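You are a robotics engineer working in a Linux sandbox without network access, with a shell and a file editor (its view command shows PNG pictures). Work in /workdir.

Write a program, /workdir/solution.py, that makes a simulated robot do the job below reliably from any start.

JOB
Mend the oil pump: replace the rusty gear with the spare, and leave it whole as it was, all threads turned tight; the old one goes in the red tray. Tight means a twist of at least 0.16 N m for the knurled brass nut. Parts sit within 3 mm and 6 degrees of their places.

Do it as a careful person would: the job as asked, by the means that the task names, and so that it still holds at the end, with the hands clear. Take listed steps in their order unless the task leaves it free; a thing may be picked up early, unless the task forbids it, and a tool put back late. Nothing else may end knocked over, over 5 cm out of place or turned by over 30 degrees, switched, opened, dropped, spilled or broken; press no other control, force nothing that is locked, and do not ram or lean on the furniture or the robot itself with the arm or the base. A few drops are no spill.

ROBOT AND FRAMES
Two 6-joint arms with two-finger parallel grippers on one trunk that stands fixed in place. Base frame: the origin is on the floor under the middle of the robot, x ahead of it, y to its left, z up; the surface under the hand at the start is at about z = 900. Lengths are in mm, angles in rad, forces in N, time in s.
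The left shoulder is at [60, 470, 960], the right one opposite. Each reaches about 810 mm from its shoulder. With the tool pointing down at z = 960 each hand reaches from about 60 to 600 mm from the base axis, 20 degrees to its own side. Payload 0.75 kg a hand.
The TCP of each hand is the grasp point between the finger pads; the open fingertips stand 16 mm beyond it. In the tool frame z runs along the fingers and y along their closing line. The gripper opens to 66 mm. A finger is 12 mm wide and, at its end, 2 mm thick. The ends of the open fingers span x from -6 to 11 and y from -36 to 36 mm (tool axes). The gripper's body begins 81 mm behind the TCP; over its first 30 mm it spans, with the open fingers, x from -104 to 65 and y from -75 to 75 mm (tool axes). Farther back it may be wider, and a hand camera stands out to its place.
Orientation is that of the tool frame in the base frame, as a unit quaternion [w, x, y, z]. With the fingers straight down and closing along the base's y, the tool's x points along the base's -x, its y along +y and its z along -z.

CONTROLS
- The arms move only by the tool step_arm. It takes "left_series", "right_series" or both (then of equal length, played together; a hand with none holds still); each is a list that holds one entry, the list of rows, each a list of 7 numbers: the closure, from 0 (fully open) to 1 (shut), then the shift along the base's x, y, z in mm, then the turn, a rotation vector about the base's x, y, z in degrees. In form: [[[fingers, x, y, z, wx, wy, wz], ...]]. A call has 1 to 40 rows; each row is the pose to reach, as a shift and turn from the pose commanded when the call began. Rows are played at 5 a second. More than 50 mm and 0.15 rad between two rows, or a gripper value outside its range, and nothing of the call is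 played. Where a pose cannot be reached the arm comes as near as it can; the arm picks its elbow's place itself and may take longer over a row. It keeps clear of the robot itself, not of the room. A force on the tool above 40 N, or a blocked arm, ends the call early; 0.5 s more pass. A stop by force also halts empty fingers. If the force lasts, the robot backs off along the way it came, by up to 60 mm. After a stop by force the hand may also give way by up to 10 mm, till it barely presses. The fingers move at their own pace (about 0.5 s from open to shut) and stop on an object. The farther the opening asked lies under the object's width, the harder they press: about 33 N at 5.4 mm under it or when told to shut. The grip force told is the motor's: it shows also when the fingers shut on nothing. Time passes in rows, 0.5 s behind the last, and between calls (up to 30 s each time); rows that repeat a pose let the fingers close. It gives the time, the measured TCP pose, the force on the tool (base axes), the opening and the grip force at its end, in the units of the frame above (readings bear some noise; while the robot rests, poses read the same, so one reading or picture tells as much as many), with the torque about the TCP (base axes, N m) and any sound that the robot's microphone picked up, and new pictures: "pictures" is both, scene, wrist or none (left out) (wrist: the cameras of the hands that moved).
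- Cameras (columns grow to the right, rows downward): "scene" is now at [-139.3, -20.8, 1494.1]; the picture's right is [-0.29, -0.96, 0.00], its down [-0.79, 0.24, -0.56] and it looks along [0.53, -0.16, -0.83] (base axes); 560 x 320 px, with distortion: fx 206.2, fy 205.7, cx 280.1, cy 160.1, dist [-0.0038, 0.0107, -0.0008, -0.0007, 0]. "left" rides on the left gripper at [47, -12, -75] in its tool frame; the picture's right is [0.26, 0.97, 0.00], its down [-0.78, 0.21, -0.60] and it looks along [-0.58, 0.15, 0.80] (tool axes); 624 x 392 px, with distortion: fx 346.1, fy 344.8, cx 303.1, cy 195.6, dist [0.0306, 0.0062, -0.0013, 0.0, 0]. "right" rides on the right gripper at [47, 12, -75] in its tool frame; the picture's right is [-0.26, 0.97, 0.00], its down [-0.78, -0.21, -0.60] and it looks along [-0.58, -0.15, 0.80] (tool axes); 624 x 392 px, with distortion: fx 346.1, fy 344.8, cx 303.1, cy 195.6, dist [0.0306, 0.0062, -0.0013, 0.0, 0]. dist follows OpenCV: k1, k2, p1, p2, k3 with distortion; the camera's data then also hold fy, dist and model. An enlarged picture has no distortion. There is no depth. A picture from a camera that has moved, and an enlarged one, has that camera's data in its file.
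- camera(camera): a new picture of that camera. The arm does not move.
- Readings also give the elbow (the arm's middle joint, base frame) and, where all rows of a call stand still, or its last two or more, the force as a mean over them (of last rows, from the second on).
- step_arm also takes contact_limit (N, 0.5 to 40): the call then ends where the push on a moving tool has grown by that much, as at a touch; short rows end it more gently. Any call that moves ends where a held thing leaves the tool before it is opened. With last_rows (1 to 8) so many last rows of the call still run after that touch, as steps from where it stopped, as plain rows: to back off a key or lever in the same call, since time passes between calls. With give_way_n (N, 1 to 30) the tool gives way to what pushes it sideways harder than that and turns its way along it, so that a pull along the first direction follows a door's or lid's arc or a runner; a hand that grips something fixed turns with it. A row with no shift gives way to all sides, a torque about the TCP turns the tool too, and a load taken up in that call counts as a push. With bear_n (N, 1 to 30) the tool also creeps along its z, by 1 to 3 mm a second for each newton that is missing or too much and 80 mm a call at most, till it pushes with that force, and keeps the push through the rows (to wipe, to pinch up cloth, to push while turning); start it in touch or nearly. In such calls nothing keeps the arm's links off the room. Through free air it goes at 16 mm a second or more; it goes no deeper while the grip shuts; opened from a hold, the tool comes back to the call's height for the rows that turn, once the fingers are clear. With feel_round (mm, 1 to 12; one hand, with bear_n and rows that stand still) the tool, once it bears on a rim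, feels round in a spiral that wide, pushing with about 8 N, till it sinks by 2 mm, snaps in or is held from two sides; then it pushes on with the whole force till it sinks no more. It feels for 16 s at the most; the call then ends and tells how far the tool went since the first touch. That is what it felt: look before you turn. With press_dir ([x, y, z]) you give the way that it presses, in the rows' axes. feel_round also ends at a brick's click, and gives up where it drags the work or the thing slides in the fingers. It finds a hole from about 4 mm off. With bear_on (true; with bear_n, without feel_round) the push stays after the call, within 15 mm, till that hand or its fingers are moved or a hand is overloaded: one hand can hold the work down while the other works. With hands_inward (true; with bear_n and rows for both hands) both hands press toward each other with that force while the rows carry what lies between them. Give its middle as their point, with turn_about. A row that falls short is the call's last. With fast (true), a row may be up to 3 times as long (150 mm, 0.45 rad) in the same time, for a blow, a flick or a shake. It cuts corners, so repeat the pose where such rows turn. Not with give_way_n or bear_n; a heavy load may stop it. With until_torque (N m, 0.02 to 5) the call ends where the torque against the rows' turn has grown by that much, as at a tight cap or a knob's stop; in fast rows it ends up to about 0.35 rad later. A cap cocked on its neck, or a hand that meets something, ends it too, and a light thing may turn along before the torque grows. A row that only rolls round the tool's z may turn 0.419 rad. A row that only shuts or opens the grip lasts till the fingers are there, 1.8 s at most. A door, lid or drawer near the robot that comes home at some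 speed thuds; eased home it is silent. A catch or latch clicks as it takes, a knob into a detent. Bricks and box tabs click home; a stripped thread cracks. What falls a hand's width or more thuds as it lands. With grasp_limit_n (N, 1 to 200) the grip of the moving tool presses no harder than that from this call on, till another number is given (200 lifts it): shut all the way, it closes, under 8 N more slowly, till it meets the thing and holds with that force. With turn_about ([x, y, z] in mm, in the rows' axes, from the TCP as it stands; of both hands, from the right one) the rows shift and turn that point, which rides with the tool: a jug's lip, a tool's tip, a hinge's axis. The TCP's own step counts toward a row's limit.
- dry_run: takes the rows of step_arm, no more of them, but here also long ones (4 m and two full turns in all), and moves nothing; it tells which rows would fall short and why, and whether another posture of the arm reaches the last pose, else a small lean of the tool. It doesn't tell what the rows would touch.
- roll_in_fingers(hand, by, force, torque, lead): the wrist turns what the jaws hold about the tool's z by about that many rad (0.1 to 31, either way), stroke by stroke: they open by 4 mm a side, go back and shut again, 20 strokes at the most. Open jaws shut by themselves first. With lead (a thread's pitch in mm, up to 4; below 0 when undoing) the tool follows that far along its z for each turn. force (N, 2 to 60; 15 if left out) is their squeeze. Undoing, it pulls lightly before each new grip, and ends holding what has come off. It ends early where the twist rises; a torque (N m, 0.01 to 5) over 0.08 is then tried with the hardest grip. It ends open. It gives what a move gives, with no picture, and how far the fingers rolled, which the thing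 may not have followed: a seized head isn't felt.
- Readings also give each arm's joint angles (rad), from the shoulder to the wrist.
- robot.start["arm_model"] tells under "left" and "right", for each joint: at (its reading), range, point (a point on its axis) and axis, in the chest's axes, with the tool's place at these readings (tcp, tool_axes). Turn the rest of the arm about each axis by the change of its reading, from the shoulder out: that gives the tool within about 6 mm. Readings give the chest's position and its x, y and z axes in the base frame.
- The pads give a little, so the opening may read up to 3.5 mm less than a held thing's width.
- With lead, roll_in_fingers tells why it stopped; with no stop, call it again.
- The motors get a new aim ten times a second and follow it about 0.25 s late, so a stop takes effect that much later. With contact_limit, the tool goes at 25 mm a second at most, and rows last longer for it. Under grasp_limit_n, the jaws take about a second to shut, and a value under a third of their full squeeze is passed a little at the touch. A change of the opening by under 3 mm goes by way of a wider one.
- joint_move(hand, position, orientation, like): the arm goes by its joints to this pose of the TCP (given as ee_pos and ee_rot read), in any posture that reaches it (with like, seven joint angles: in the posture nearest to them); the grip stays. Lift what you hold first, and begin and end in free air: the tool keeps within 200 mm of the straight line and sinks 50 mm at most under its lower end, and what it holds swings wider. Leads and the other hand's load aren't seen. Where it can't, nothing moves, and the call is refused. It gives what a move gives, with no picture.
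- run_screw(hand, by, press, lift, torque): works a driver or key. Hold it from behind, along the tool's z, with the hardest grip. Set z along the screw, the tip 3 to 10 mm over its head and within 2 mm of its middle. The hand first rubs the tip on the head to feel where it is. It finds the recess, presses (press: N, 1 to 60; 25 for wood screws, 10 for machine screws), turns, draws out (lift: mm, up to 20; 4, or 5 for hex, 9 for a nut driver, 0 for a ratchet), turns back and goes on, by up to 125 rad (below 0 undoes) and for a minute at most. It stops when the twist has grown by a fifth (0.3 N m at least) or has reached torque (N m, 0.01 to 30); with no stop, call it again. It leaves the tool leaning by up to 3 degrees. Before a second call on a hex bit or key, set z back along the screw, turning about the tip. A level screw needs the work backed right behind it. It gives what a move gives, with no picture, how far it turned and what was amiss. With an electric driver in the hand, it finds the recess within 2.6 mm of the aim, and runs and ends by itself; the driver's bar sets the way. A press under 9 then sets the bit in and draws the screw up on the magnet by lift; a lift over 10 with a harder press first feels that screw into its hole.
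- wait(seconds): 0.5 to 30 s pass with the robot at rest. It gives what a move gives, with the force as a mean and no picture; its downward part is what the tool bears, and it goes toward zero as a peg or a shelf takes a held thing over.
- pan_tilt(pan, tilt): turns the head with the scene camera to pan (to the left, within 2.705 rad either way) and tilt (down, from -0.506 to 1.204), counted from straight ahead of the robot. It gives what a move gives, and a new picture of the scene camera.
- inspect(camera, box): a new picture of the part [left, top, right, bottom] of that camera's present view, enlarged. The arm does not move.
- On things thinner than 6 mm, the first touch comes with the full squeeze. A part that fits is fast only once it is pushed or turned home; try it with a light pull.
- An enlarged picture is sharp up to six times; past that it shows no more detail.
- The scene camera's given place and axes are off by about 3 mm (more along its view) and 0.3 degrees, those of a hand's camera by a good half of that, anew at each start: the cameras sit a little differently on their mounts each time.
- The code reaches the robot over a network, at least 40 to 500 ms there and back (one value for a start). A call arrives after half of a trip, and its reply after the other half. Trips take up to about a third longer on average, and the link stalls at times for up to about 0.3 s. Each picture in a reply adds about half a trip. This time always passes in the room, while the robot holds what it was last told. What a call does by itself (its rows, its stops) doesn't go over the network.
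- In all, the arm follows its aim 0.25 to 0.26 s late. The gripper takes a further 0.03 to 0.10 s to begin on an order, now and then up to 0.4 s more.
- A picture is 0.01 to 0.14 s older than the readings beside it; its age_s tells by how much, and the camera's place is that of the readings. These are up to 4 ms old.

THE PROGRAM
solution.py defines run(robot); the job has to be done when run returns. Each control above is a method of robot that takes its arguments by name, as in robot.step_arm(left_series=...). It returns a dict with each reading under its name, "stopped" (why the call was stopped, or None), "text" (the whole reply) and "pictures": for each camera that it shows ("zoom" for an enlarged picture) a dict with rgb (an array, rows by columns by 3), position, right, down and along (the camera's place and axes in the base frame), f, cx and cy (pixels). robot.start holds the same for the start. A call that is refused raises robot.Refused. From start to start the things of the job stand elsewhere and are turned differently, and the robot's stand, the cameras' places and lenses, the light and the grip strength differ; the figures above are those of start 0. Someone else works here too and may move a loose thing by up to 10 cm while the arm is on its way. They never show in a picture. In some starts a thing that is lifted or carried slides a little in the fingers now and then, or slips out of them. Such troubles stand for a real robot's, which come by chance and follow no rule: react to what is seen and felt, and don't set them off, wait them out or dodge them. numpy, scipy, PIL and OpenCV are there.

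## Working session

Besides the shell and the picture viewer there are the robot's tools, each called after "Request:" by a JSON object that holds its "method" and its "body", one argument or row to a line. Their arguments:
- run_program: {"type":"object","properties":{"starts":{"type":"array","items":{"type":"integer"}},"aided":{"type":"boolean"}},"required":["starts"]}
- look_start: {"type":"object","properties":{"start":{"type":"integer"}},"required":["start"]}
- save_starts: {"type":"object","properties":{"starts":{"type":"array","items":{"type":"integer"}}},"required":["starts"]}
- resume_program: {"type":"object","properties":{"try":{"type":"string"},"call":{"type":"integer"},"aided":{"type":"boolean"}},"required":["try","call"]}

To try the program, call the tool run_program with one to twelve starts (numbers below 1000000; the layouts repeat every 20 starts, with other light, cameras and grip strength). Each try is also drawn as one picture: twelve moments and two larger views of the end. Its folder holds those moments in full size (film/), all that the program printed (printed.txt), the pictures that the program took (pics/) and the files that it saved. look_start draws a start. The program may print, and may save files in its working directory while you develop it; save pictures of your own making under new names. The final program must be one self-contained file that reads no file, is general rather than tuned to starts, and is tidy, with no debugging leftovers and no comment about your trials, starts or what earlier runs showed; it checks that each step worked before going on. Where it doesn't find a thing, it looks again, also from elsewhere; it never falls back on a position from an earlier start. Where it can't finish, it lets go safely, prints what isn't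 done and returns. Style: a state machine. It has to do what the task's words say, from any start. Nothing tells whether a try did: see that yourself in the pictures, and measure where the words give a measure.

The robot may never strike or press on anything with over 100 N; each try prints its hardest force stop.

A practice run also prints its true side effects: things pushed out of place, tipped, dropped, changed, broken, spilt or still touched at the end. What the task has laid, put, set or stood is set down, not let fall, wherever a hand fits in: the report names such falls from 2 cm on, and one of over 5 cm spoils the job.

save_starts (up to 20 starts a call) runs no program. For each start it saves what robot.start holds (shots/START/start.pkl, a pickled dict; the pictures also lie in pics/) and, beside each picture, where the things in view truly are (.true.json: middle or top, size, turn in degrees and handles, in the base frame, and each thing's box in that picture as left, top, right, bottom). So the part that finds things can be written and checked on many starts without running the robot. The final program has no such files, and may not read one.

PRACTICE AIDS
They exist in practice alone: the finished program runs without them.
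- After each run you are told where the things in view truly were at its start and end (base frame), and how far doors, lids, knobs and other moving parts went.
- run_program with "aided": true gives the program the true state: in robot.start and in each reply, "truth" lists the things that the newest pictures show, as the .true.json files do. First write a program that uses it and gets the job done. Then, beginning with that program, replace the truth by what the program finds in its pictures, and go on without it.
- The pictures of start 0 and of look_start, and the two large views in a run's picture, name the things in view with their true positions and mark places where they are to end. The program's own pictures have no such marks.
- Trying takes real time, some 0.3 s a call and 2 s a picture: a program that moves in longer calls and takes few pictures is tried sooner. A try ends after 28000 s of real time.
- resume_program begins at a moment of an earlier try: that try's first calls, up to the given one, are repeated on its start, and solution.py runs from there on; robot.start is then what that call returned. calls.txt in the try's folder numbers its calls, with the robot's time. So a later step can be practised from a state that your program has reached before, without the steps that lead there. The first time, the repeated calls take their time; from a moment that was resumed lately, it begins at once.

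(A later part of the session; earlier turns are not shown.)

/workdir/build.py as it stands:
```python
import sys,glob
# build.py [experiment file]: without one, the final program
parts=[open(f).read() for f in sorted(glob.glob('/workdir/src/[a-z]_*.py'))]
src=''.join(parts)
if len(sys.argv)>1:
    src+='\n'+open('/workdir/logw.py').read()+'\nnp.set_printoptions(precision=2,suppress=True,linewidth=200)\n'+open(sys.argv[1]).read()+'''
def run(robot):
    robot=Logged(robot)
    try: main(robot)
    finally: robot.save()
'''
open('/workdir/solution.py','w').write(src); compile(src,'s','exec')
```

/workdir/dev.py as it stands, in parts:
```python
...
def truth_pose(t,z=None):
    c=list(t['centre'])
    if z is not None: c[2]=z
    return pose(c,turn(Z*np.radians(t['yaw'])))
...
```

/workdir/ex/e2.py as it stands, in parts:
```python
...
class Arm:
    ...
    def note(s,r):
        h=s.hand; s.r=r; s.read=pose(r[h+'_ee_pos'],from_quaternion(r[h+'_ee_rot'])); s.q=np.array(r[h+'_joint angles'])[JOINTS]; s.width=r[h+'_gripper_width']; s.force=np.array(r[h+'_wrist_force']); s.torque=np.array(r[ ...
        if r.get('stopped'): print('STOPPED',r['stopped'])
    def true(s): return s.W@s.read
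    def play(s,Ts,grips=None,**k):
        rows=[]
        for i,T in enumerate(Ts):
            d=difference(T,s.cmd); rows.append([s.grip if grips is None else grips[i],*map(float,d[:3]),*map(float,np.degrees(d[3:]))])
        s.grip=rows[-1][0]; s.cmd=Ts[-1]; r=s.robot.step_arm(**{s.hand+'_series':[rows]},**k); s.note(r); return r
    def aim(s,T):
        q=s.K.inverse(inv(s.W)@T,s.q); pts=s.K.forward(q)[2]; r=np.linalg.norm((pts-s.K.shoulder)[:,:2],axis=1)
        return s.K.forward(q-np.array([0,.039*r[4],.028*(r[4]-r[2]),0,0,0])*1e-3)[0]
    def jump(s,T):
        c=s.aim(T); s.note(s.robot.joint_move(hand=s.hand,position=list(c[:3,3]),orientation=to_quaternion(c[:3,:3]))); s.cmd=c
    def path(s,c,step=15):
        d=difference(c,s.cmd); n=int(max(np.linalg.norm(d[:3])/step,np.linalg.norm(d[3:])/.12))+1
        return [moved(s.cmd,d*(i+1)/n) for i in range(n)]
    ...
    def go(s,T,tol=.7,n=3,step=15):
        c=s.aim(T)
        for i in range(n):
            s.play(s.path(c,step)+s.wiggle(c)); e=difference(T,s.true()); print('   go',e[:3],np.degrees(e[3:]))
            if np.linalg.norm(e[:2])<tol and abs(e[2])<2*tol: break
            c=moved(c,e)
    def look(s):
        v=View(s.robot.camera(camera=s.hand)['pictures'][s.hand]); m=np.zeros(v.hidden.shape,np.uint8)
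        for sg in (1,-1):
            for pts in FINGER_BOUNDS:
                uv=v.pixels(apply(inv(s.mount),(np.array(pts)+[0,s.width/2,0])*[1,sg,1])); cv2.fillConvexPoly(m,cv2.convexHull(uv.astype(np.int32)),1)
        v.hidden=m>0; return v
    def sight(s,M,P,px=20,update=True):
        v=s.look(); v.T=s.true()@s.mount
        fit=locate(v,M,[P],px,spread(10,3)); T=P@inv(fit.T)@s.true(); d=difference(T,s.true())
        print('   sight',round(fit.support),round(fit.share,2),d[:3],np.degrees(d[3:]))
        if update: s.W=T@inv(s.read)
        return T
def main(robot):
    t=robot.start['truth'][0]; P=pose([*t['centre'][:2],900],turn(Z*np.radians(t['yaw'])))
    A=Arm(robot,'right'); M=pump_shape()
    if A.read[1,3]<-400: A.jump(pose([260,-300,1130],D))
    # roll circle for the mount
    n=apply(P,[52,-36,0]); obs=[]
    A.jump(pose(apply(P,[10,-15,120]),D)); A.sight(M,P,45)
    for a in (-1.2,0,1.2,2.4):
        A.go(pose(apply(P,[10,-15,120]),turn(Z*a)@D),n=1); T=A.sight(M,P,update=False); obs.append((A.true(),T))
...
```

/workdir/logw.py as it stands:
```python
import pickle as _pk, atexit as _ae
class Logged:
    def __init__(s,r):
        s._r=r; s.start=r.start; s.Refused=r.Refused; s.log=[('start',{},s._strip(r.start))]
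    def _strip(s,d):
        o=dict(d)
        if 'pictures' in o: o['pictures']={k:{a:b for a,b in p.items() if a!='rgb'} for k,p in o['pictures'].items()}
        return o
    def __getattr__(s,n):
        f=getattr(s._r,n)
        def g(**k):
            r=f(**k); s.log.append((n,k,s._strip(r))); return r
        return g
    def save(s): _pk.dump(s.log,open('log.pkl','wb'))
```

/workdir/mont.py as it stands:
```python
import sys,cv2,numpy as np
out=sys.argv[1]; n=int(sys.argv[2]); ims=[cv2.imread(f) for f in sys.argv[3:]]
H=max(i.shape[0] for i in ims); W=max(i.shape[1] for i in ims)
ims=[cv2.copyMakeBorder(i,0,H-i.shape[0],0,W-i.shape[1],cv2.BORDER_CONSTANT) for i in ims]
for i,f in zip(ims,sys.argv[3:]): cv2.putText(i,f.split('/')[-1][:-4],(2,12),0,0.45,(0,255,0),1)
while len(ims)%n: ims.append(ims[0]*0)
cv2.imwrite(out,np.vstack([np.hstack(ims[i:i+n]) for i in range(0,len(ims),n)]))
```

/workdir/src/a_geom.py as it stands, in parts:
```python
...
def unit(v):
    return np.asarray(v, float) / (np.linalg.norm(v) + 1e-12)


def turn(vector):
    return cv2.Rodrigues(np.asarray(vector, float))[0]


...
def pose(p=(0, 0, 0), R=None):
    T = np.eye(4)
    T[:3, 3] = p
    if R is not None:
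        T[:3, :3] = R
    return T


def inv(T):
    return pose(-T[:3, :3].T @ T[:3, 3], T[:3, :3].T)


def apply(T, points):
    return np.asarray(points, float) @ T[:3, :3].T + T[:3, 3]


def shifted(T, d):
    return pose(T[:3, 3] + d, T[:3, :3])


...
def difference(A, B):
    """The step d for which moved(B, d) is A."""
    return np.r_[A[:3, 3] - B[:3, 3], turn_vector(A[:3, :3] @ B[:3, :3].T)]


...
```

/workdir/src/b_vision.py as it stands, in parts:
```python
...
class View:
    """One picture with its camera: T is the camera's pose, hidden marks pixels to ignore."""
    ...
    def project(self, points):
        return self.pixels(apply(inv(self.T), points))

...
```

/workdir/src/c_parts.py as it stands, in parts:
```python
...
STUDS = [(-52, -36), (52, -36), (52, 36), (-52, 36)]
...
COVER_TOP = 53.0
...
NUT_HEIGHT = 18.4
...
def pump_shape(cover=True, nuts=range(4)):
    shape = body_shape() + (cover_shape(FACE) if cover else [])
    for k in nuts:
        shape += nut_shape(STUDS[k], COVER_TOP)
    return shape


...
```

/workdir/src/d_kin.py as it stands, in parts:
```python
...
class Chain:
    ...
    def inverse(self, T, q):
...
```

```bash
cd /workdir; cat > an6.py <<'E'
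from dev import *
for s in range(20):
    th={}
    for c in ['scene','left','right']:
        for t in json.load(open(f'shots/{s}/pics/000_{c}.true.json'))['things']:
            if 'centre' in t: th[t['name']]=t
    P=truth_pose(th['oil pump body'],900); S=np.array([60,-470,0]); Ls=np.array([60,470,0])
    dr=lambda p,S=S: round(np.linalg.norm((np.array(p)-S)[:2]))
    ns=[apply(P,[*k,0]) for k in STUDS]
    o=f"{s:2d} nuts {[dr(n) for n in ns]} mid {dr(P[:3,3])} idl {dr(apply(P,[18,0,0]))} farL-left {dr(ns[3],Ls)} spare R{dr(th['spare']['centre'])} L{dr(th['spare']['centre'],Ls)} inpump {apply(inv(P),th['spare']['centre'])[:2].round()}"
    if 'red tray' in th: o+=f" tray L{dr(th['red tray']['centre'],Ls)}"
    if 'spare part block' in th: o+=f" blk R{dr(th['spare part block']['centre'])} L{dr(th['spare part block']['centre'],Ls)}"
    if 'leaflet' in th: o+=f" leaflet {[apply(inv(truth_pose(th['leaflet'])),n)[:2].round().tolist() for n in ns[1:3]]}"
    print(o)
E
python3 an6.py; P=runs/007_start3; python3 mont.py v/b.png 3 $(ls $P/pics/*.png | tail -n 3) $P/film/*0[5-7]*.png; ls $P/film
```

```text
 0 nuts [519, 467, 534, 580] mid 523 idl 514 farL-left 641 spare R748 L403 inpump [-315.   34.] tray L614 blk R647 L482
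 1 nuts [558, 472, 519, 598] mid 535 idl 521 farL-left 706 spare R743 L478 inpump [-278.  -89.] tray L634 blk R669 L523 leaflet [[-306.0, -160.0], [-289.0, -91.0]]
 2 nuts [514, 443, 502, 566] mid 504 idl 493 farL-left 663 spare R739 L401 inpump [-326.  -37.] tray L611 blk R647 L466 leaflet [[-269.0, -171.0], [-276.0, -99.0]]
 3 nuts [489, 389, 416, 511] mid 450 idl 433 farL-left 673 spare R700 L468 inpump [-273.  -74.] tray L594 blk R588 L502
 4 nuts [477, 398, 451, 523] mid 460 idl 447 farL-left 647 spare R626 L464 inpump [-225.  -34.] tray L550 blk R768 L392 leaflet [[-159.0, -234.0], [-161.0, -162.0]]
 5 nuts [561, 460, 484, 581] mid 520 idl 503 farL-left 558 spare R664 L587 inpump [-110.  114.] tray L531 blk R711 L393
 6 nuts [564, 469, 506, 595] mid 532 idl 516 farL-left 606 spare R826 L393 inpump [-331.  -42.] tray L576 blk R679 L447
 7 nuts [532, 485, 553, 595] mid 539 idl 532 farL-left 655 spare R782 L495 inpump [-276.  110.] tray L663 blk R675 L549 leaflet [[-305.0, -168.0], [-329.0, -100.0]]
 8 nuts [476, 380, 416, 505] mid 442 idl 426 farL-left 641 spare R600 L640 inpump [-123.  103.]
 9 nuts [532, 466, 527, 586] mid 526 idl 515 farL-left 688 spare R594 L519 inpump [-173.  -86.] tray L642 blk R649 L578 leaflet [[-316.0, -188.0], [-323.0, -116.0]]
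10 nuts [444, 392, 458, 504] mid 447 idl 439 farL-left 645 spare R712 L444 inpump [-293.  109.] blk R579 L485
11 nuts [543, 479, 541, 598] mid 538 idl 528 farL-left 651 spare R410 L644 inpump [  15. -157.] blk R696 L492 leaflet [[-292.0, -122.0], [-302.0, -51.0]]
12 nuts [474, 403, 463, 525] mid 464 idl 453 farL-left 644 spare R625 L679 inpump [-76. 145.] tray L608 blk R676 L463
13 nuts [556, 469, 516, 596] mid 533 idl 518 farL-left 565 spare R619 L659 inpump [ -3. 127.] tray L573 blk R764 L449 leaflet [[-280.0, -224.0], [-282.0, -152.0]]
14 nuts [457, 364, 404, 490] mid 427 idl 411 farL-left 676 spare R569 L453 inpump [-195. -138.]
15 nuts [502, 435, 496, 556] mid 495 idl 484 farL-left 661 spare R652 L612 inpump [-142.   86.] tray L605 blk R644 L470 leaflet [[-283.0, -171.0], [-292.0, -100.0]]
16 nuts [534, 457, 512, 582] mid 519 idl 507 farL-left 641 spare R690 L584 inpump [-161.   77.] tray L576 blk R779 L430
17 nuts [504, 437, 497, 557] mid 497 idl 486 farL-left 668 spare R726 L390 inpump [-333.  -44.] tray L612 blk R640 L535 leaflet [[-289.0, -155.0], [-293.0, -84.0]]
18 nuts [542, 478, 539, 597] mid 537 idl 526 farL-left 658 spare R776 L457 inpump [-305.   32.] tray L598 blk R637 L480
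19 nuts [517, 458, 522, 575] mid 516 idl 506 farL-left 679 spare R596 L529 inpump [-177.  -50.] tray L650 blk R671 L540 leaflet [[-272.0, -180.0], [-284.0, -109.0]]
00_0s.png
01_16s.png
02_29s.png
03_35s.png
04_47s.png
05_61s.png
06_73s.png
07_86s.png
08_99s.png
09_183s.png
10_322s.png
11_402s.png
```

View /workdir/v/b.png

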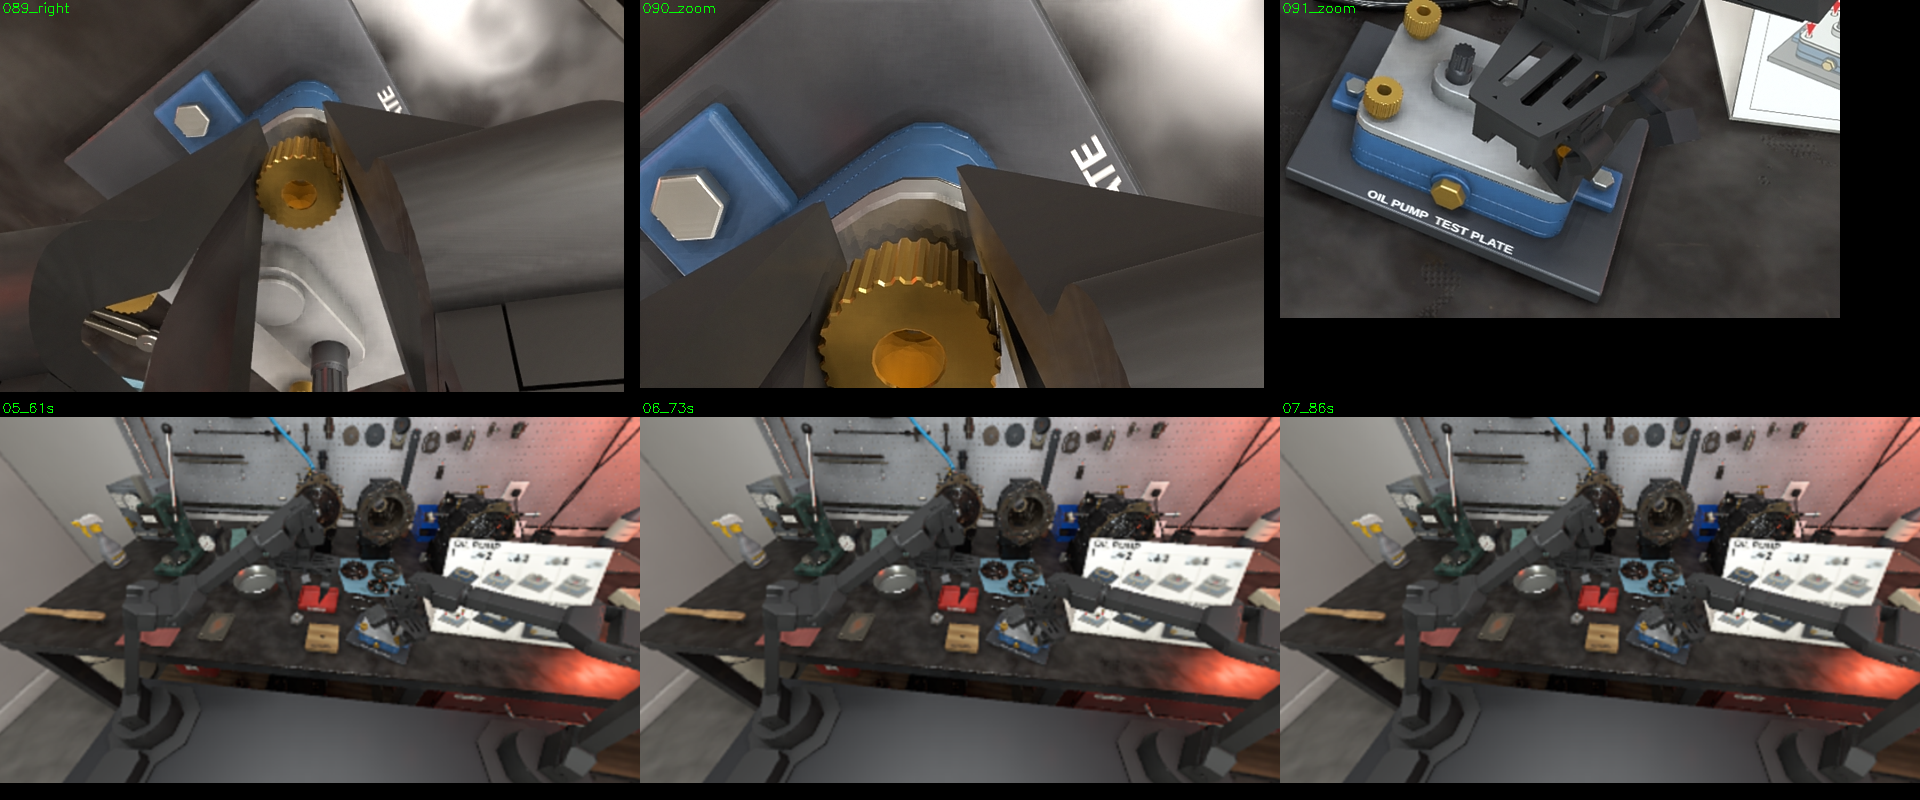

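```bash
cd /workdir; python3 - <<'E'
s=open('ex/e2.py').read()
open('ex/base.py','w').write(s[:s.index('def main')]+'''
def calibrate(A,M,P):
    at=apply(P,[25,-30,115]); obs=[]
    if A.read[1,3]<-400: A.jump(pose([260,-300,1130],D))
    A.jump(pose(at,D)); A.sight(M,P,45)
    for a in (0,1.3,2.6):
        A.play(A.path(A.aim(pose(at,turn(Z*a)@D)))); T=A.sight(M,P,update=False); obs.append((A.true(),T))
    G=np.vstack([np.c_[np.eye(3),a[:3,:3]] for a,b in obs]); y=np.concatenate([b[:3,3]-a[:3,3] for a,b in obs])
    x=np.linalg.solve(G.T@G+np.diag([0,0,0,0,0,100]),G.T@y); print('mount',x,'res',G@x-y)
    A.mount=shifted(A.mount,x[3:]); A.sight(M,P)
def roll(A,spec,**k):
    """spec: list of (grip, roll from now, dz)"""
    z=A.cmd[:3,2]; rows=[[g,0,0,float(dz),*map(float,np.degrees(z*a))] for g,a,dz in spec]
    g,a,dz=spec[-1]; A.grip=g; A.cmd=shifted(A.cmd@pose(R=turn(Z*a)),Z*dz)
    r=A.robot.step_arm(**{A.hand+'_series':[rows]},**k); A.note(r); return r
def ramp(g,a,b,dz0=0,dz1=0,st=.41):
    n=int(abs(b-a)/st)+1; return [(g,a+(b-a)*(i+1)/n,dz0+(dz1-dz0)*(i+1)/n) for i in range(n)]
def q6cmd(A): return A.K.inverse(A.cmd,A.q)[5]
def tail(r): return r['text'].split('head pan')[1].split('\\n')[1:]
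''')
E
cat > ex/m.py <<'E'
def main(robot):
    t=robot.start['truth'][0]; P=pose([*t['centre'][:2],900],turn(Z*np.radians(t['yaw'])))
    A=Arm(robot,'right'); M=pump_shape(); calibrate(A,M,P)
    def tr(name): return [(t['centre'],t['yaw'],t['tilt']) for t in robot.log[-1][2]['truth'] if name in t['name']]
    if t['centre'][0]>440:
        R=P[:3,:3]@turn(Z*math.pi/2)@D
        if R[0,0]>0: R=R@turn(Z*math.pi)
        R=P[:3,:3]@np.array([[1,0,0],[0,-1,0],[0,0,-1.]])
        g=pose(apply(P,[10,0,71]),R)
        A.jump(shifted(g,Z*40)); A.play([A.cmd]*2,[.3]*2); A.sight(M,P); A.go(g,n=2); A.play([A.cmd]*2,[1]*2); print('boss',A.width)
        d=unit([60-g[0,3],-470-g[1,3],0]); T0=A.true()
        for i in range(14):
            A.play([shifted(A.cmd,d*4),shifted(A.cmd,d*8),shifted(A.cmd,d*8),shifted(A.cmd,d*8)]); e=difference(A.true(),T0); print('drag',8*i+8,e[:3],np.degrees(e[3:]),A.force,A.torque)
            if A.r['stopped']: A.cmd=A.read.copy(); break
            if e[:3]@d>55: break
        A.play(A.path(A.aim(pose(A.true()[:3,3],R)))); A.play([A.cmd]*2,[.3]*2); A.play(A.path(shifted(A.cmd,Z*50))); A.look(); print(tr('body'))
        b=tr('body')[0]; P=pose([*b[0][:2],900],turn(Z*np.radians(b[1]))); A.sight(M,P)
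    top=apply(P,[52,-36,NUT_HEIGHT+COVER_TOP]); R=D
    A.jump(pose(top+Z*40,R)); A.play([A.cmd]*2,[.52]*2); A.sight(M,P)
    A.go(pose(top+Z*3,R)); A.sight(M,P); A.go(pose(top+Z*3,R))
    roll(A,ramp(.52,0,2.9-A.q[5])); print('q6',A.q[5],q6cmd(A))
    v=View(robot.start['pictures']['scene']); u=v.project(top+Z*60); box=[int(u[0]-62),int(u[1]-35),int(u[0]+62),int(u[1]+35)]
    roll(A,[(1,0,0)]); print('w',A.width); q0=A.q[5]
    for i in range(12):
        roll(A,[(1,-.04,0)]*3); print('loosen',round(-.04*(i+1),2),round(A.q[5]-q0,3),A.torque)
    total=q0-A.q[5]; off=False
    for k in range(10):
        q0=A.q[5]; a=-2.9-q0; t0=A.r['t']; fast=k in (1,2)
        r=roll(A,[(1,0,0)]+ramp(1,0,a,0,-a*1.5/6.28,st=1.2 if fast else .41) if k!=0 else ramp(1,0,a),**({'fast':True} if fast else {})); total+=q0-A.q[5]
        print('stroke',k,'dt',round(r['t']-t0,1),'turns',round(total/6.283,2),'q6',A.q[5],'nut0',apply(inv(A.true()),top),A.width,A.force,A.torque,tail(r))
        if k==0: robot.inspect(camera='scene',box=box)
        if k>=4:
            z=A.true()[2,3]; r=roll(A,[(1,0,8),(1,0,16),(1,0,16)]); print('  pull',A.true()[2,3]-z,A.force,tail(r))
            if A.true()[2,3]-z>4.5: off=True; break
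            roll(A,[(1,0,-8),(1,0,-16)])
        t0=A.r['t']; a=2.9-q6cmd(A); r=roll(A,[(.52,0,0)]+ramp(.52,0,a,st=1.2 if fast else .41),**({'fast':True} if fast else {}))
        A.look(); print('  back dt',round(r['t']-t0,1),A.q[5],'nut0',apply(inv(A.true()),top),tr('nut')[2:3],tail(r))
        if k==0: robot.inspect(camera='scene',box=box)
        want=top+Z*(3+total/6.283*1.5); e=want-A.true()[:3,3]
        if np.linalg.norm(e[:2])>2 or abs(e[2])>2.5: A.go(pose(want,A.true()[:3,:3]),n=2)
    if not off: return
    Toff=A.true(); A.look(); print('off',tr('nut'))
    roll(A,[(1,0,10),(1,0,20)]); roll(A,ramp(1,0,.75-A.q[5])); A.look(); robot.inspect(camera='right',box=[170,60,470,248]); 
    u=v.project(top); robot.inspect(camera='scene',box=[int(u[0]-46),int(u[1]-26),int(u[0]+47),int(u[1]+27)])
    roll(A,ramp(1,0,-2.9-A.q[5])); A.go(shifted(Toff,Z*0),tol=.5,n=4)
    for i in range(5):
        r=roll(A,[(1,0,-4)]*3); print('down',apply(inv(A.true()),top),A.force,tail(r))
    A.look(); print(tr('nut')); total=0
    for i in range(7):
        q0=A.q[5]; r=roll(A,ramp(1,0,.8,0,-.2)); total+=A.q[5]-q0; print('start',round(total/6.283,2),apply(inv(A.true()),top),A.force,A.torque,tail(r))
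    z=A.true()[2,3]; r=roll(A,[(1,0,10),(1,0,20),(1,0,28),(1,0,28)]); print('  pull',A.true()[2,3]-z,A.force,tail(r)); A.look(); print(tr('nut'))
    if A.true()[2,3]-z>4.5: return
    roll(A,[(1,0,-8),(1,0,-16)]); z=A.true()[2,3]; t1=total
    for k in range(9):
        roll(A,[(.52,0,0)]+ramp(.52,0,-2.9-q6cmd(A))); A.look(); print(tr('nut')[2:3])
        want=np.r_[top[:2],z-(total-t1)/6.283*1.5]; e=want-A.true()[:3,3]
        if np.linalg.norm(e[:2])>2 or abs(e[2])>2.5: A.go(pose(want,A.true()[:3,:3]),n=2)
        q0=A.q[5]; r=roll(A,[(1,0,0)]+ramp(1,0,5.8,0,-1.4,st=.3),until_torque=.1); total+=A.q[5]-q0
        print('in',round(total/6.283,2),A.q[5],apply(inv(A.true()),top),A.force,A.torque,tail(r))
        if r['stopped']: A.cmd=A.aim(A.true()); break
    if A.q[5]>1.5: roll(A,[(.52,0,0)]+ramp(.52,0,-3)); roll(A,[(1,0,0)])
    q0=A.q[5]
    for i in range(24):
        r=roll(A,[(1,.04,0)]*3); print('tighten',round(.04*(i+1),2),round(A.q[5]-q0,3),A.torque,A.width,tail(r))
    roll(A,[(.5,0,0)]); A.look(); print(tr('nut'))
E
cat ex/base.py ex/m.py > ex/cur.py; python3 build.py ex/cur.py
```

```text
(no output)
```

Request:
{"method": "run_program", "body": {
  "starts": [1,3,18],
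  "aided": true
}}

```text
start 1: the program crashed; ended at 72 s after 50 calls; force stops 1, the hardest at 40 N; side effects: none; picture: runs/008_start1/film.png
truly, at the start (base frame, mm): oil pump body middle [463.0, -118.0, 932.0], turned -102.0 degrees; splined driving gear middle [467.0, -100.0, 952.0], turned -102.0 degrees; spare middle [434.0, 172.0, 922.0], turned -100.0 degrees; pump cover middle [463.0, -118.0, 957.0], turned -102.0 degrees; knurled brass nut middle [439.0, -60.0, 962.0], turned -102.0 degrees; knurled brass nut middle [509.0, -74.0, 962.0], turned -102.0 degrees; knurled brass nut middle [417.0, -161.0, 962.0], turned -102.0 degrees; knurled brass nut middle [488.0, -176.0, 962.0], turned -102.0 degrees; red tray top [618.0, 168.0, 904.0], turned -73.0 degrees; spare part block middle [422.0, 93.0, 909.0], turned -76.0 degrees; steel tongs middle [466.0, -936.0, 908.0], turned -90.0 degrees; leaflet middle [588.0, -462.0, 1033.0], turned -88.0 degrees; red tray middle [618.0, 168.0, 915.0], turned -73.0 degrees; pliers handle middle [591.0, -62.0, 906.0], turned to -0.0 degrees (shut 0.0, open 14.0)
truly, at the end (base frame, mm): oil pump body middle [463.0, -118.0, 932.0], turned -102.0 degrees; splined driving gear middle [467.0, -100.0, 952.0], turned -102.0 degrees; spare middle [434.0, 172.0, 922.0], turned -100.0 degrees; pump cover middle [463.0, -118.0, 957.0], turned -102.0 degrees; knurled brass nut middle [439.0, -60.0, 962.0], turned -102.0 degrees; knurled brass nut middle [509.0, -74.0, 962.0], turned -102.0 degrees; knurled brass nut middle [417.0, -161.0, 964.0], turned -129.0 degrees; knurled brass nut middle [488.0, -176.0, 962.0], turned -102.0 degrees; red tray top [618.0, 168.0, 904.0], turned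 -73.0 degrees; pliers handle middle [591.0, -62.0, 906.0], turned to -0.0 degrees (shut 0.0, open 14.0); circlip pliers middle [621.0, -81.0, 905.0], turned -90.0 degrees; spare part block middle [422.0, 93.0, 909.0], turned -76.0 degrees; neutral switch middle [689.0, -146.0, 910.0], turned -135.0 degrees; washer middle [690.0, -188.0, 901.0], turned -90.0 degrees; breather middle [692.0, -167.0, 907.0], turned 37.0 degrees; cap nut middle [693.0, -202.0, 904.0], turned -90.0 degrees
truly, parts that move: pliers handle turns from 0 (shut) to 14 (open) degrees: -0 at the start, -0 to -0 on the way, -0 at the end
 [-0.87 -0.49  2.34] [-0.14  0.13 -0.  ]
boss 25.9
drag 8 [-0.71 -0.58 -0.11] [ 0.95 -1.01  0.46] [20.5 16.6 -0.2] [0.03 0.04 0.18]
STOPPED stopped in row 3 (right hand): the force on the tool passed its limit at 40 N (the readings are from after the stop); the commanded pose is now the measured one
drag 16 [-0.84 -1.88 -0.06] [ 1.66 -1.92  0.93] [-9.1 -8.9 -1.3] [ 0.35 -0.04  0.05]
[([463.0, -118.0, 932.0], -102.0, 0)]
   sight 242 0.79 [-0.11  0.5  -0.09] [ 0.06 -0.06  0.13]
   sight 307 0.8 [ 1.04 -0.44  0.75] [-0.13 -0.3  -0.47]
   go [-0.36 -0.64  1.66] [ 0.2   0.03 -0.09]
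   go [-0.05 -0.02  0.98] [-0.03 -0.2  -0.1 ]
   sight 279 0.77 [ 0.12 -1.15  0.6 ] [ 0.31  0.03 -0.18]
   go [ 0.18 -0.49  0.52] [-0.11 -0.    0.08]
q6 2.894 2.8978796754220184
w 20.7
loosen -0.04 -0.027 [ 0.18 -0.15 -0.04]
loosen -0.08 -0.069 [ 0.22 -0.24 -0.04]
loosen -0.12 -0.109 [ 0.02 -0.03 -0.05]
loosen -0.16 -0.145 [ 0.21 -0.18 -0.05]
loosen -0.2 -0.189 [ 0.02 -0.1  -0.05]
loosen -0.24 -0.233 [-0.35  0.08 -0.09]
loosen -0.28 -0.271 [ 0.26 -0.24  0.  ]
loosen -0.32 -0.306 [ 0.19 -0.23  0.  ]
loosen -0.36 -0.351 [ 0.22 -0.2  -0.03]
loosen -0.4 -0.391 [ 0.09 -0.05 -0.05]
loosen -0.44 -0.428 [ 0.23 -0.29 -0.01]
loosen -0.48 -0.465 [-0.02  0.02 -0.01]
stroke 0 dt 3.6 turns 0.92 q6 -2.904 nut0 [-0.02  0.03  3.56] 20.7 [4.3 3.9 4.4] [-0.08  0.01 -0.02] ['stops so far: 1, the hardest at 40 N']
  back dt 4.3 2.896 nut0 [-0.   -0.26  3.15] [([417.0, -161.0, 964.0], -129.0, 0)] ['stops so far: 1, the hardest at 40 N']
Traceback (most recent call last):
  File "solution.py", line 589, in run
    try: main(robot)
         ~~~~^^^^^^^
  File "solution.py", line 549, in main
    r=roll(A,[(1,0,0)]+ramp(1,0,a,0,-a*1.5/6.28,st=1.2 if fast else .41) if k!=0 else ramp(1,0,a),**({'fast':True} if fast else {})); total+=q0-A.q[5]
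  File "solution.py", line 516, in roll
    r=A.robot.step_arm(**{A.hand+'_series':[rows]},**k); A.note(r); return r
  File "solution.py", line 453, in g
    r=f(**k); s.log.append((n,k,s._strip(r))); return r
Refused: row 2 steps farther than a row can; nothing moved

start 3: the program crashed; ended at 53 s after 38 calls; force stops 0; side effects: none; picture: runs/008_start3/film.png
truly, at the start (base frame, mm): oil pump body middle [362.0, -137.0, 932.0], turned -112.0 degrees; splined driving gear middle [369.0, -120.0, 952.0], turned -112.0 degrees; spare middle [396.0, 144.0, 924.0], turned -142.0 degrees; pump cover middle [362.0, -137.0, 957.0], turned -112.0 degrees; knurled brass nut middle [348.0, -75.0, 962.0], turned -112.0 degrees; knurled brass nut middle [415.0, -102.0, 962.0], turned -112.0 degrees; knurled brass nut middle [309.0, -171.0, 962.0], turned -112.0 degrees; knurled brass nut middle [375.0, -199.0, 962.0], turned -112.0 degrees; red tray top [510.0, 83.0, 904.0], turned -92.0 degrees; spare part block middle [335.0, 50.0, 909.0], turned -90.0 degrees; pliers handle middle [491.0, -112.0, 906.0], turned to -0.0 degrees (shut 0.0, open 14.0); red tray middle [510.0, 83.0, 915.0], turned -92.0 degrees; circlip pliers middle [521.0, -131.0, 905.0], turned -90.0 degrees; neutral switch middle [589.0, -196.0, 910.0], turned -135.0 degrees; breather middle [592.0, -217.0, 907.0], turned 37.0 degrees; washer middle [590.0, -238.0, 901.0], turned -90.0 degrees
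truly, at the end (base frame, mm): oil pump body middle [362.0, -137.0, 932.0], turned -112.0 degrees; splined driving gear middle [369.0, -120.0, 952.0], turned -112.0 degrees; spare middle [396.0, 144.0, 924.0], turned -142.0 degrees; pump cover middle [362.0, -137.0, 957.0], turned -112.0 degrees; knurled brass nut middle [348.0, -75.0, 962.0], turned -112.0 degrees; knurled brass nut middle [415.0, -102.0, 962.0], turned -112.0 degrees; knurled brass nut middle [309.0, -171.0, 964.0], turned -142.0 degrees; knurled brass nut middle [375.0, -199.0, 962.0], turned -112.0 degrees; red tray top [510.0, 83.0, 904.0], turned -92.0 degrees; pliers handle middle [491.0, -112.0, 906.0], turned to -0.0 degrees (shut 0.0, open 14.0); spare part block middle [335.0, 50.0, 909.0], turned -90.0 degrees; circlip pliers middle [521.0, -131.0, 905.0], turned -90.0 degrees; neutral switch middle [589.0, -196.0, 910.0], turned -135.0 degrees; breather middle [592.0, -217.0, 907.0], turned 37.0 degrees; pump drive gear middle [611.0, -146.0, 907.0], turned -96.0 degrees; pump ring gear middle [616.0, -146.0, 907.0], turned -95.0 degrees
truly, parts that move: pliers handle turns from 0 (shut) to 14 (open) degrees: -0 at the start, -0 to -0 on the way, -0 at the end
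   sight 447 0.78 [ 3.54 -1.32 -1.22] [0.45 1.68 0.32]
   sight 451 0.81 [ 0.46 -0.74 -0.33] [-0.2   0.19 -0.16]
   sight 393 0.82 [-3.11  1.82 -0.14] [-0.35  0.23  0.14]
   sight 248 0.73 [-5.54 -0.98  0.71] [-0.36  0.65  0.13]
mount [-2.61 -1.62  0.08 -3.03  1.09 -0.  ] res [-0.06  0.22  0.42  0.28 -0.22  0.21 -0.22  0.01 -0.63]
   sight 238 0.72 [-2.41 -1.67  0.54] [-0.25  0.63  0.08]
   sight 307 0.8 [-0.4  -0.01 -1.27] [ 0.05 -0.42 -0.27]
   go [ 0.46 -0.85  0.44] [-0.14  0.06  0.11]
   go [0.25 0.35 0.46] [ 0.09 -0.05 -0.13]
   sight 242 0.69 [ 1.16 -0.09  0.14] [-0.09  0.01 -0.3 ]
   go [1.13 0.23 1.35] [ 0.29 -0.06  0.05]
   go [-0.84 -0.06 -0.48] [-0.05  0.06 -0.17]
   go [-1.05  0.44 -0.78] [-0.05  0.06 -0.06]
q6 2.901 2.9040139952824964
w 20.1
loosen -0.04 -0.035 [-0.14  0.15 -0.02]
loosen -0.08 -0.077 [-0.14  0.15 -0.02]
loosen -0.12 -0.117 [-0.15  0.2  -0.04]
loosen -0.16 -0.153 [ 0.3  -0.02 -0.04]
loosen -0.2 -0.19 [ 0.27  0.03 -0.06]
loosen -0.24 -0.237 [-0.16  0.21  0.  ]
loosen -0.28 -0.27 [ 0.23  0.05 -0.01]
loosen -0.32 -0.309 [ 0.25  0.06 -0.08]
loosen -0.36 -0.349 [ 0.33 -0.02 -0.07]
loosen -0.4 -0.396 [-0.07  0.15 -0.01]
loosen -0.44 -0.438 [-0.16  0.15  0.02]
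loosen -0.48 -0.469 [ 0.3   0.02 -0.08]
stroke 0 dt 3.4 turns 0.92 q6 -2.899 nut0 [-0.86 -0.3   4.38] 20.1 [-0.4  1.7  0.3] [-0.11  0.16 -0.02] []
  back dt 4.1 2.889 nut0 [-0.42 -0.77  4.28] [([309.0, -171.0, 964.0], -142.0, 0)] []
Traceback (most recent call last):
  File "solution.py", line 589, in run
    try: main(robot)
         ~~~~^^^^^^^
  File "solution.py", line 549, in main
    r=roll(A,[(1,0,0)]+ramp(1,0,a,0,-a*1.5/6.28,st=1.2 if fast else .41) if k!=0 else ramp(1,0,a),**({'fast':True} if fast else {})); total+=q0-A.q[5]
  File "solution.py", line 516, in roll
    r=A.robot.step_arm(**{A.hand+'_series':[rows]},**k); A.note(r); return r
  File "solution.py", line 453, in g
    r=f(**k); s.log.append((n,k,s._strip(r))); return r
Refused: row 2 steps farther than a row can; nothing moved

start 18: the program crashed; ended at 72 s after 50 calls; force stops 1, the hardest at 40 N; side effects: none; picture: runs/008_start18/film.png
truly, at the start (base frame, mm): oil pump body middle [446.0, -97.0, 932.0], turned -82.0 degrees; splined driving gear middle [444.0, -79.0, 952.0], turned -82.0 degrees; spare middle [435.0, 209.0, 924.0], turned 111.0 degrees; pump cover middle [446.0, -97.0, 957.0], turned -82.0 degrees; knurled brass nut middle [403.0, -50.0, 962.0], turned -82.0 degrees; knurled brass nut middle [475.0, -40.0, 962.0], turned -82.0 degrees; knurled brass nut middle [418.0, -153.0, 962.0], turned -82.0 degrees; knurled brass nut middle [489.0, -143.0, 962.0], turned -82.0 degrees; red tray top [572.0, 161.0, 904.0], turned -81.0 degrees; spare part block middle [357.0, 93.0, 909.0], turned -93.0 degrees; pliers handle middle [541.0, -62.0, 906.0], turned to -0.0 degrees (shut 0.0, open 14.0); circlip pliers middle [571.0, -81.0, 905.0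], turned -90.0 degrees; red tray middle [572.0, 161.0, 915.0], turned -81.0 degrees; neutral switch middle [639.0, -146.0, 910.0], turned -135.0 degrees; breather middle [642.0, -167.0, 907.0], turned 37.0 degrees; washer middle [640.0, -188.0, 901.0], turned -90.0 degrees
truly, at the end (base frame, mm): oil pump body middle [446.0, -97.0, 932.0], turned -82.0 degrees; splined driving gear middle [444.0, -79.0, 952.0], turned -82.0 degrees; spare middle [435.0, 209.0, 924.0], turned 111.0 degrees; pump cover middle [446.0, -97.0, 957.0], turned -82.0 degrees; knurled brass nut middle [403.0, -50.0, 962.0], turned -82.0 degrees; knurled brass nut middle [475.0, -40.0, 962.0], turned -82.0 degrees; knurled brass nut middle [418.0, -153.0, 964.0], turned -114.0 degrees; red tray top [572.0, 161.0, 904.0], turned -81.0 degrees; pliers handle middle [541.0, -62.0, 906.0], turned to -0.0 degrees (shut 0.0, open 14.0); circlip pliers middle [571.0, -81.0, 905.0], turned -90.0 degrees; neutral switch middle [639.0, -146.0, 910.0], turned -135.0 degrees; breather middle [642.0, -167.0, 907.0], turned 37.0 degrees; spare part block middle [357.0, 93.0, 909.0], turned -93.0 degrees; pump drive gear middle [661.0, -96.0, 907.0], turned -96.0 degrees; pump ring gear middle [666.0, -96.0, 907.0], turned -95.0 degrees; shift arm middle [680.0, -179.0, 908.0], turned -109.0 degrees
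truly, parts that move: pliers handle turns from 0 (shut) to 14 (open) degrees: -0 at the start, -0 to -0 on the way, -0 at the end
ss 25.9
drag 8 [-0.51 -0.49  0.12] [ 0.81 -1.02  0.62] [20.4 19.2  2.3] [-0.14  0.38  0.16]
STOPPED stopped in row 3 (right hand): the force on the tool passed its limit at 40 N (the readings are from after the stop); the commanded pose is now the measured one
drag 16 [-0.61 -0.69  0.12] [ 2.11 -2.16  0.98] [-6.  -5.9 -1.6] [ 0.24 -0.07  0.04]
[([446.0, -97.0, 932.0], -82.0, 0)]
   sight 269 0.81 [-0.6   0.67  0.63] [-0.01  0.03  0.24]
   sight 253 0.84 [ 1.5  -0.49 -1.7 ] [ 0.17 -0.32 -0.9 ]
   go [-1.57  0.31  3.16] [ 0.21 -0.06 -0.07]
   go [ 0.33 -0.41 -2.56] [0.1  0.17 0.05]
   go [ 1.07 -0.92  0.7 ] [-0.25 -0.06  0.06]
   sight 281 0.74 [ 1.39 -1.02  0.18] [ 0.09 -0.07 -0.21]
   go [ 0.26 -0.02  0.19] [ 0.11 -0.1  -0.08]
q6 2.892 2.898950124519905
w 20.5
loosen -0.04 -0.032 [ 0.04 -0.23 -0.01]
loosen -0.08 -0.072 [ 0.02 -0.25 -0.01]
loosen -0.12 -0.11 [-0.01 -0.28  0.01]
loosen -0.16 -0.154 [ 0.08 -0.26 -0.04]
loosen -0.2 -0.187 [-0.04  0.29 -0.03]
loosen -0.24 -0.229 [ 0.08 -0.28 -0.04]
loosen -0.28 -0.273 [-0.15 -0.07 -0.01]
loosen -0.32 -0.313 [-0.1  -0.19  0.  ]
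loosen -0.36 -0.349 [ 0.06 -0.31 -0.01]
loosen -0.4 -0.389 [ 0.09 -0.3  -0.02]
loosen -0.44 -0.428 [-0.1   0.26 -0.06]
loosen -0.48 -0.471 [-0.03 -0.17  0.02]
stroke 0 dt 3.4 turns 0.92 q6 -2.894 nut0 [0.51 0.04 3.11] 20.0 [-3.1 -2.4 -0.2] [ 0.24 -0.13  0.  ] ['stops so far: 1, the hardest at 40 N']
  back dt 4.3 2.896 nut0 [-0.67  0.27  2.81] [([418.0, -153.0, 964.0], -114.0, 0)] ['stops so far: 1, the hardest at 40 N']
Traceback (most recent call last):
  File "solution.py", line 589, in run
    try: main(robot)
         ~~~~^^^^^^^
  File "solution.py", line 549, in main
    r=roll(A,[(1,0,0)]+ramp(1,0,a,0,-a*1.5/6.28,st=1.2 if fast else .41) if k!=0 else ramp(1,0,a),**({'fast':True} if fast else {})); total+=q0-A.q[5]
  File "solution.py", line 516, in roll
    r=A.robot.step_arm(**{A.hand+'_series':[rows]},**k); A.note(r); return r
  File "solution.py", line 453, in g
    r=f(**k); s.log.append((n,k,s._strip(r))); return r
Refused: row 2 steps farther than a row can; nothing moved
```

```bash
cd /workdir; grep -v "   go\|   sight" runs/008_start1/printed.txt
```

```text
mount [-4.32 -0.49 -0.15 -4.34  0.43  0.  ] res [-0.    0.14  0.45  0.14 -0.19  0.16 -0.14  0.04 -0.61]
boss 25.9
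drag 8 [-0.71 -0.58 -0.11] [ 0.95 -1.01  0.46] [20.5 16.6 -0.2] [0.03 0.04 0.18]
STOPPED stopped in row 3 (right hand): the force on the tool passed its limit at 40 N (the readings are from after the stop); the commanded pose is now the measured one
drag 16 [-0.84 -1.88 -0.06] [ 1.66 -1.92  0.93] [-9.1 -8.9 -1.3] [ 0.35 -0.04  0.05]
[([463.0, -118.0, 932.0], -102.0, 0)]
q6 2.894 2.8978796754220184
w 20.7
loosen -0.04 -0.027 [ 0.18 -0.15 -0.04]
loosen -0.08 -0.069 [ 0.22 -0.24 -0.04]
loosen -0.12 -0.109 [ 0.02 -0.03 -0.05]
loosen -0.16 -0.145 [ 0.21 -0.18 -0.05]
loosen -0.2 -0.189 [ 0.02 -0.1  -0.05]
loosen -0.24 -0.233 [-0.35  0.08 -0.09]
loosen -0.28 -0.271 [ 0.26 -0.24  0.  ]
loosen -0.32 -0.306 [ 0.19 -0.23  0.  ]
loosen -0.36 -0.351 [ 0.22 -0.2  -0.03]
loosen -0.4 -0.391 [ 0.09 -0.05 -0.05]
loosen -0.44 -0.428 [ 0.23 -0.29 -0.01]
loosen -0.48 -0.465 [-0.02  0.02 -0.01]
stroke 0 dt 3.6 turns 0.92 q6 -2.904 nut0 [-0.02  0.03  3.56] 20.7 [4.3 3.9 4.4] [-0.08  0.01 -0.02] ['stops so far: 1, the hardest at 40 N']
  back dt 4.3 2.896 nut0 [-0.   -0.26  3.15] [([417.0, -161.0, 964.0], -129.0, 0)] ['stops so far: 1, the hardest at 40 N']
Traceback (most recent call last):
  File "solution.py", line 589, in run
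    try: main(robot)
         ~~~~^^^^^^^
  File "solution.py", line 549, in main
    r=roll(A,[(1,0,0)]+ramp(1,0,a,0,-a*1.5/6.28,st=1.2 if fast else .41) if k!=0 else ramp(1,0,a),**({'fast':True} if fast else {})); total+=q0-A.q[5]
  File "solution.py", line 516, in roll
    r=A.robot.step_arm(**{A.hand+'_series':[rows]},**k); A.note(r); return r
  File "solution.py", line 453, in g
    r=f(**k); s.log.append((n,k,s._strip(r))); return r
Refused: row 2 steps farther than a row can; nothing moved
```

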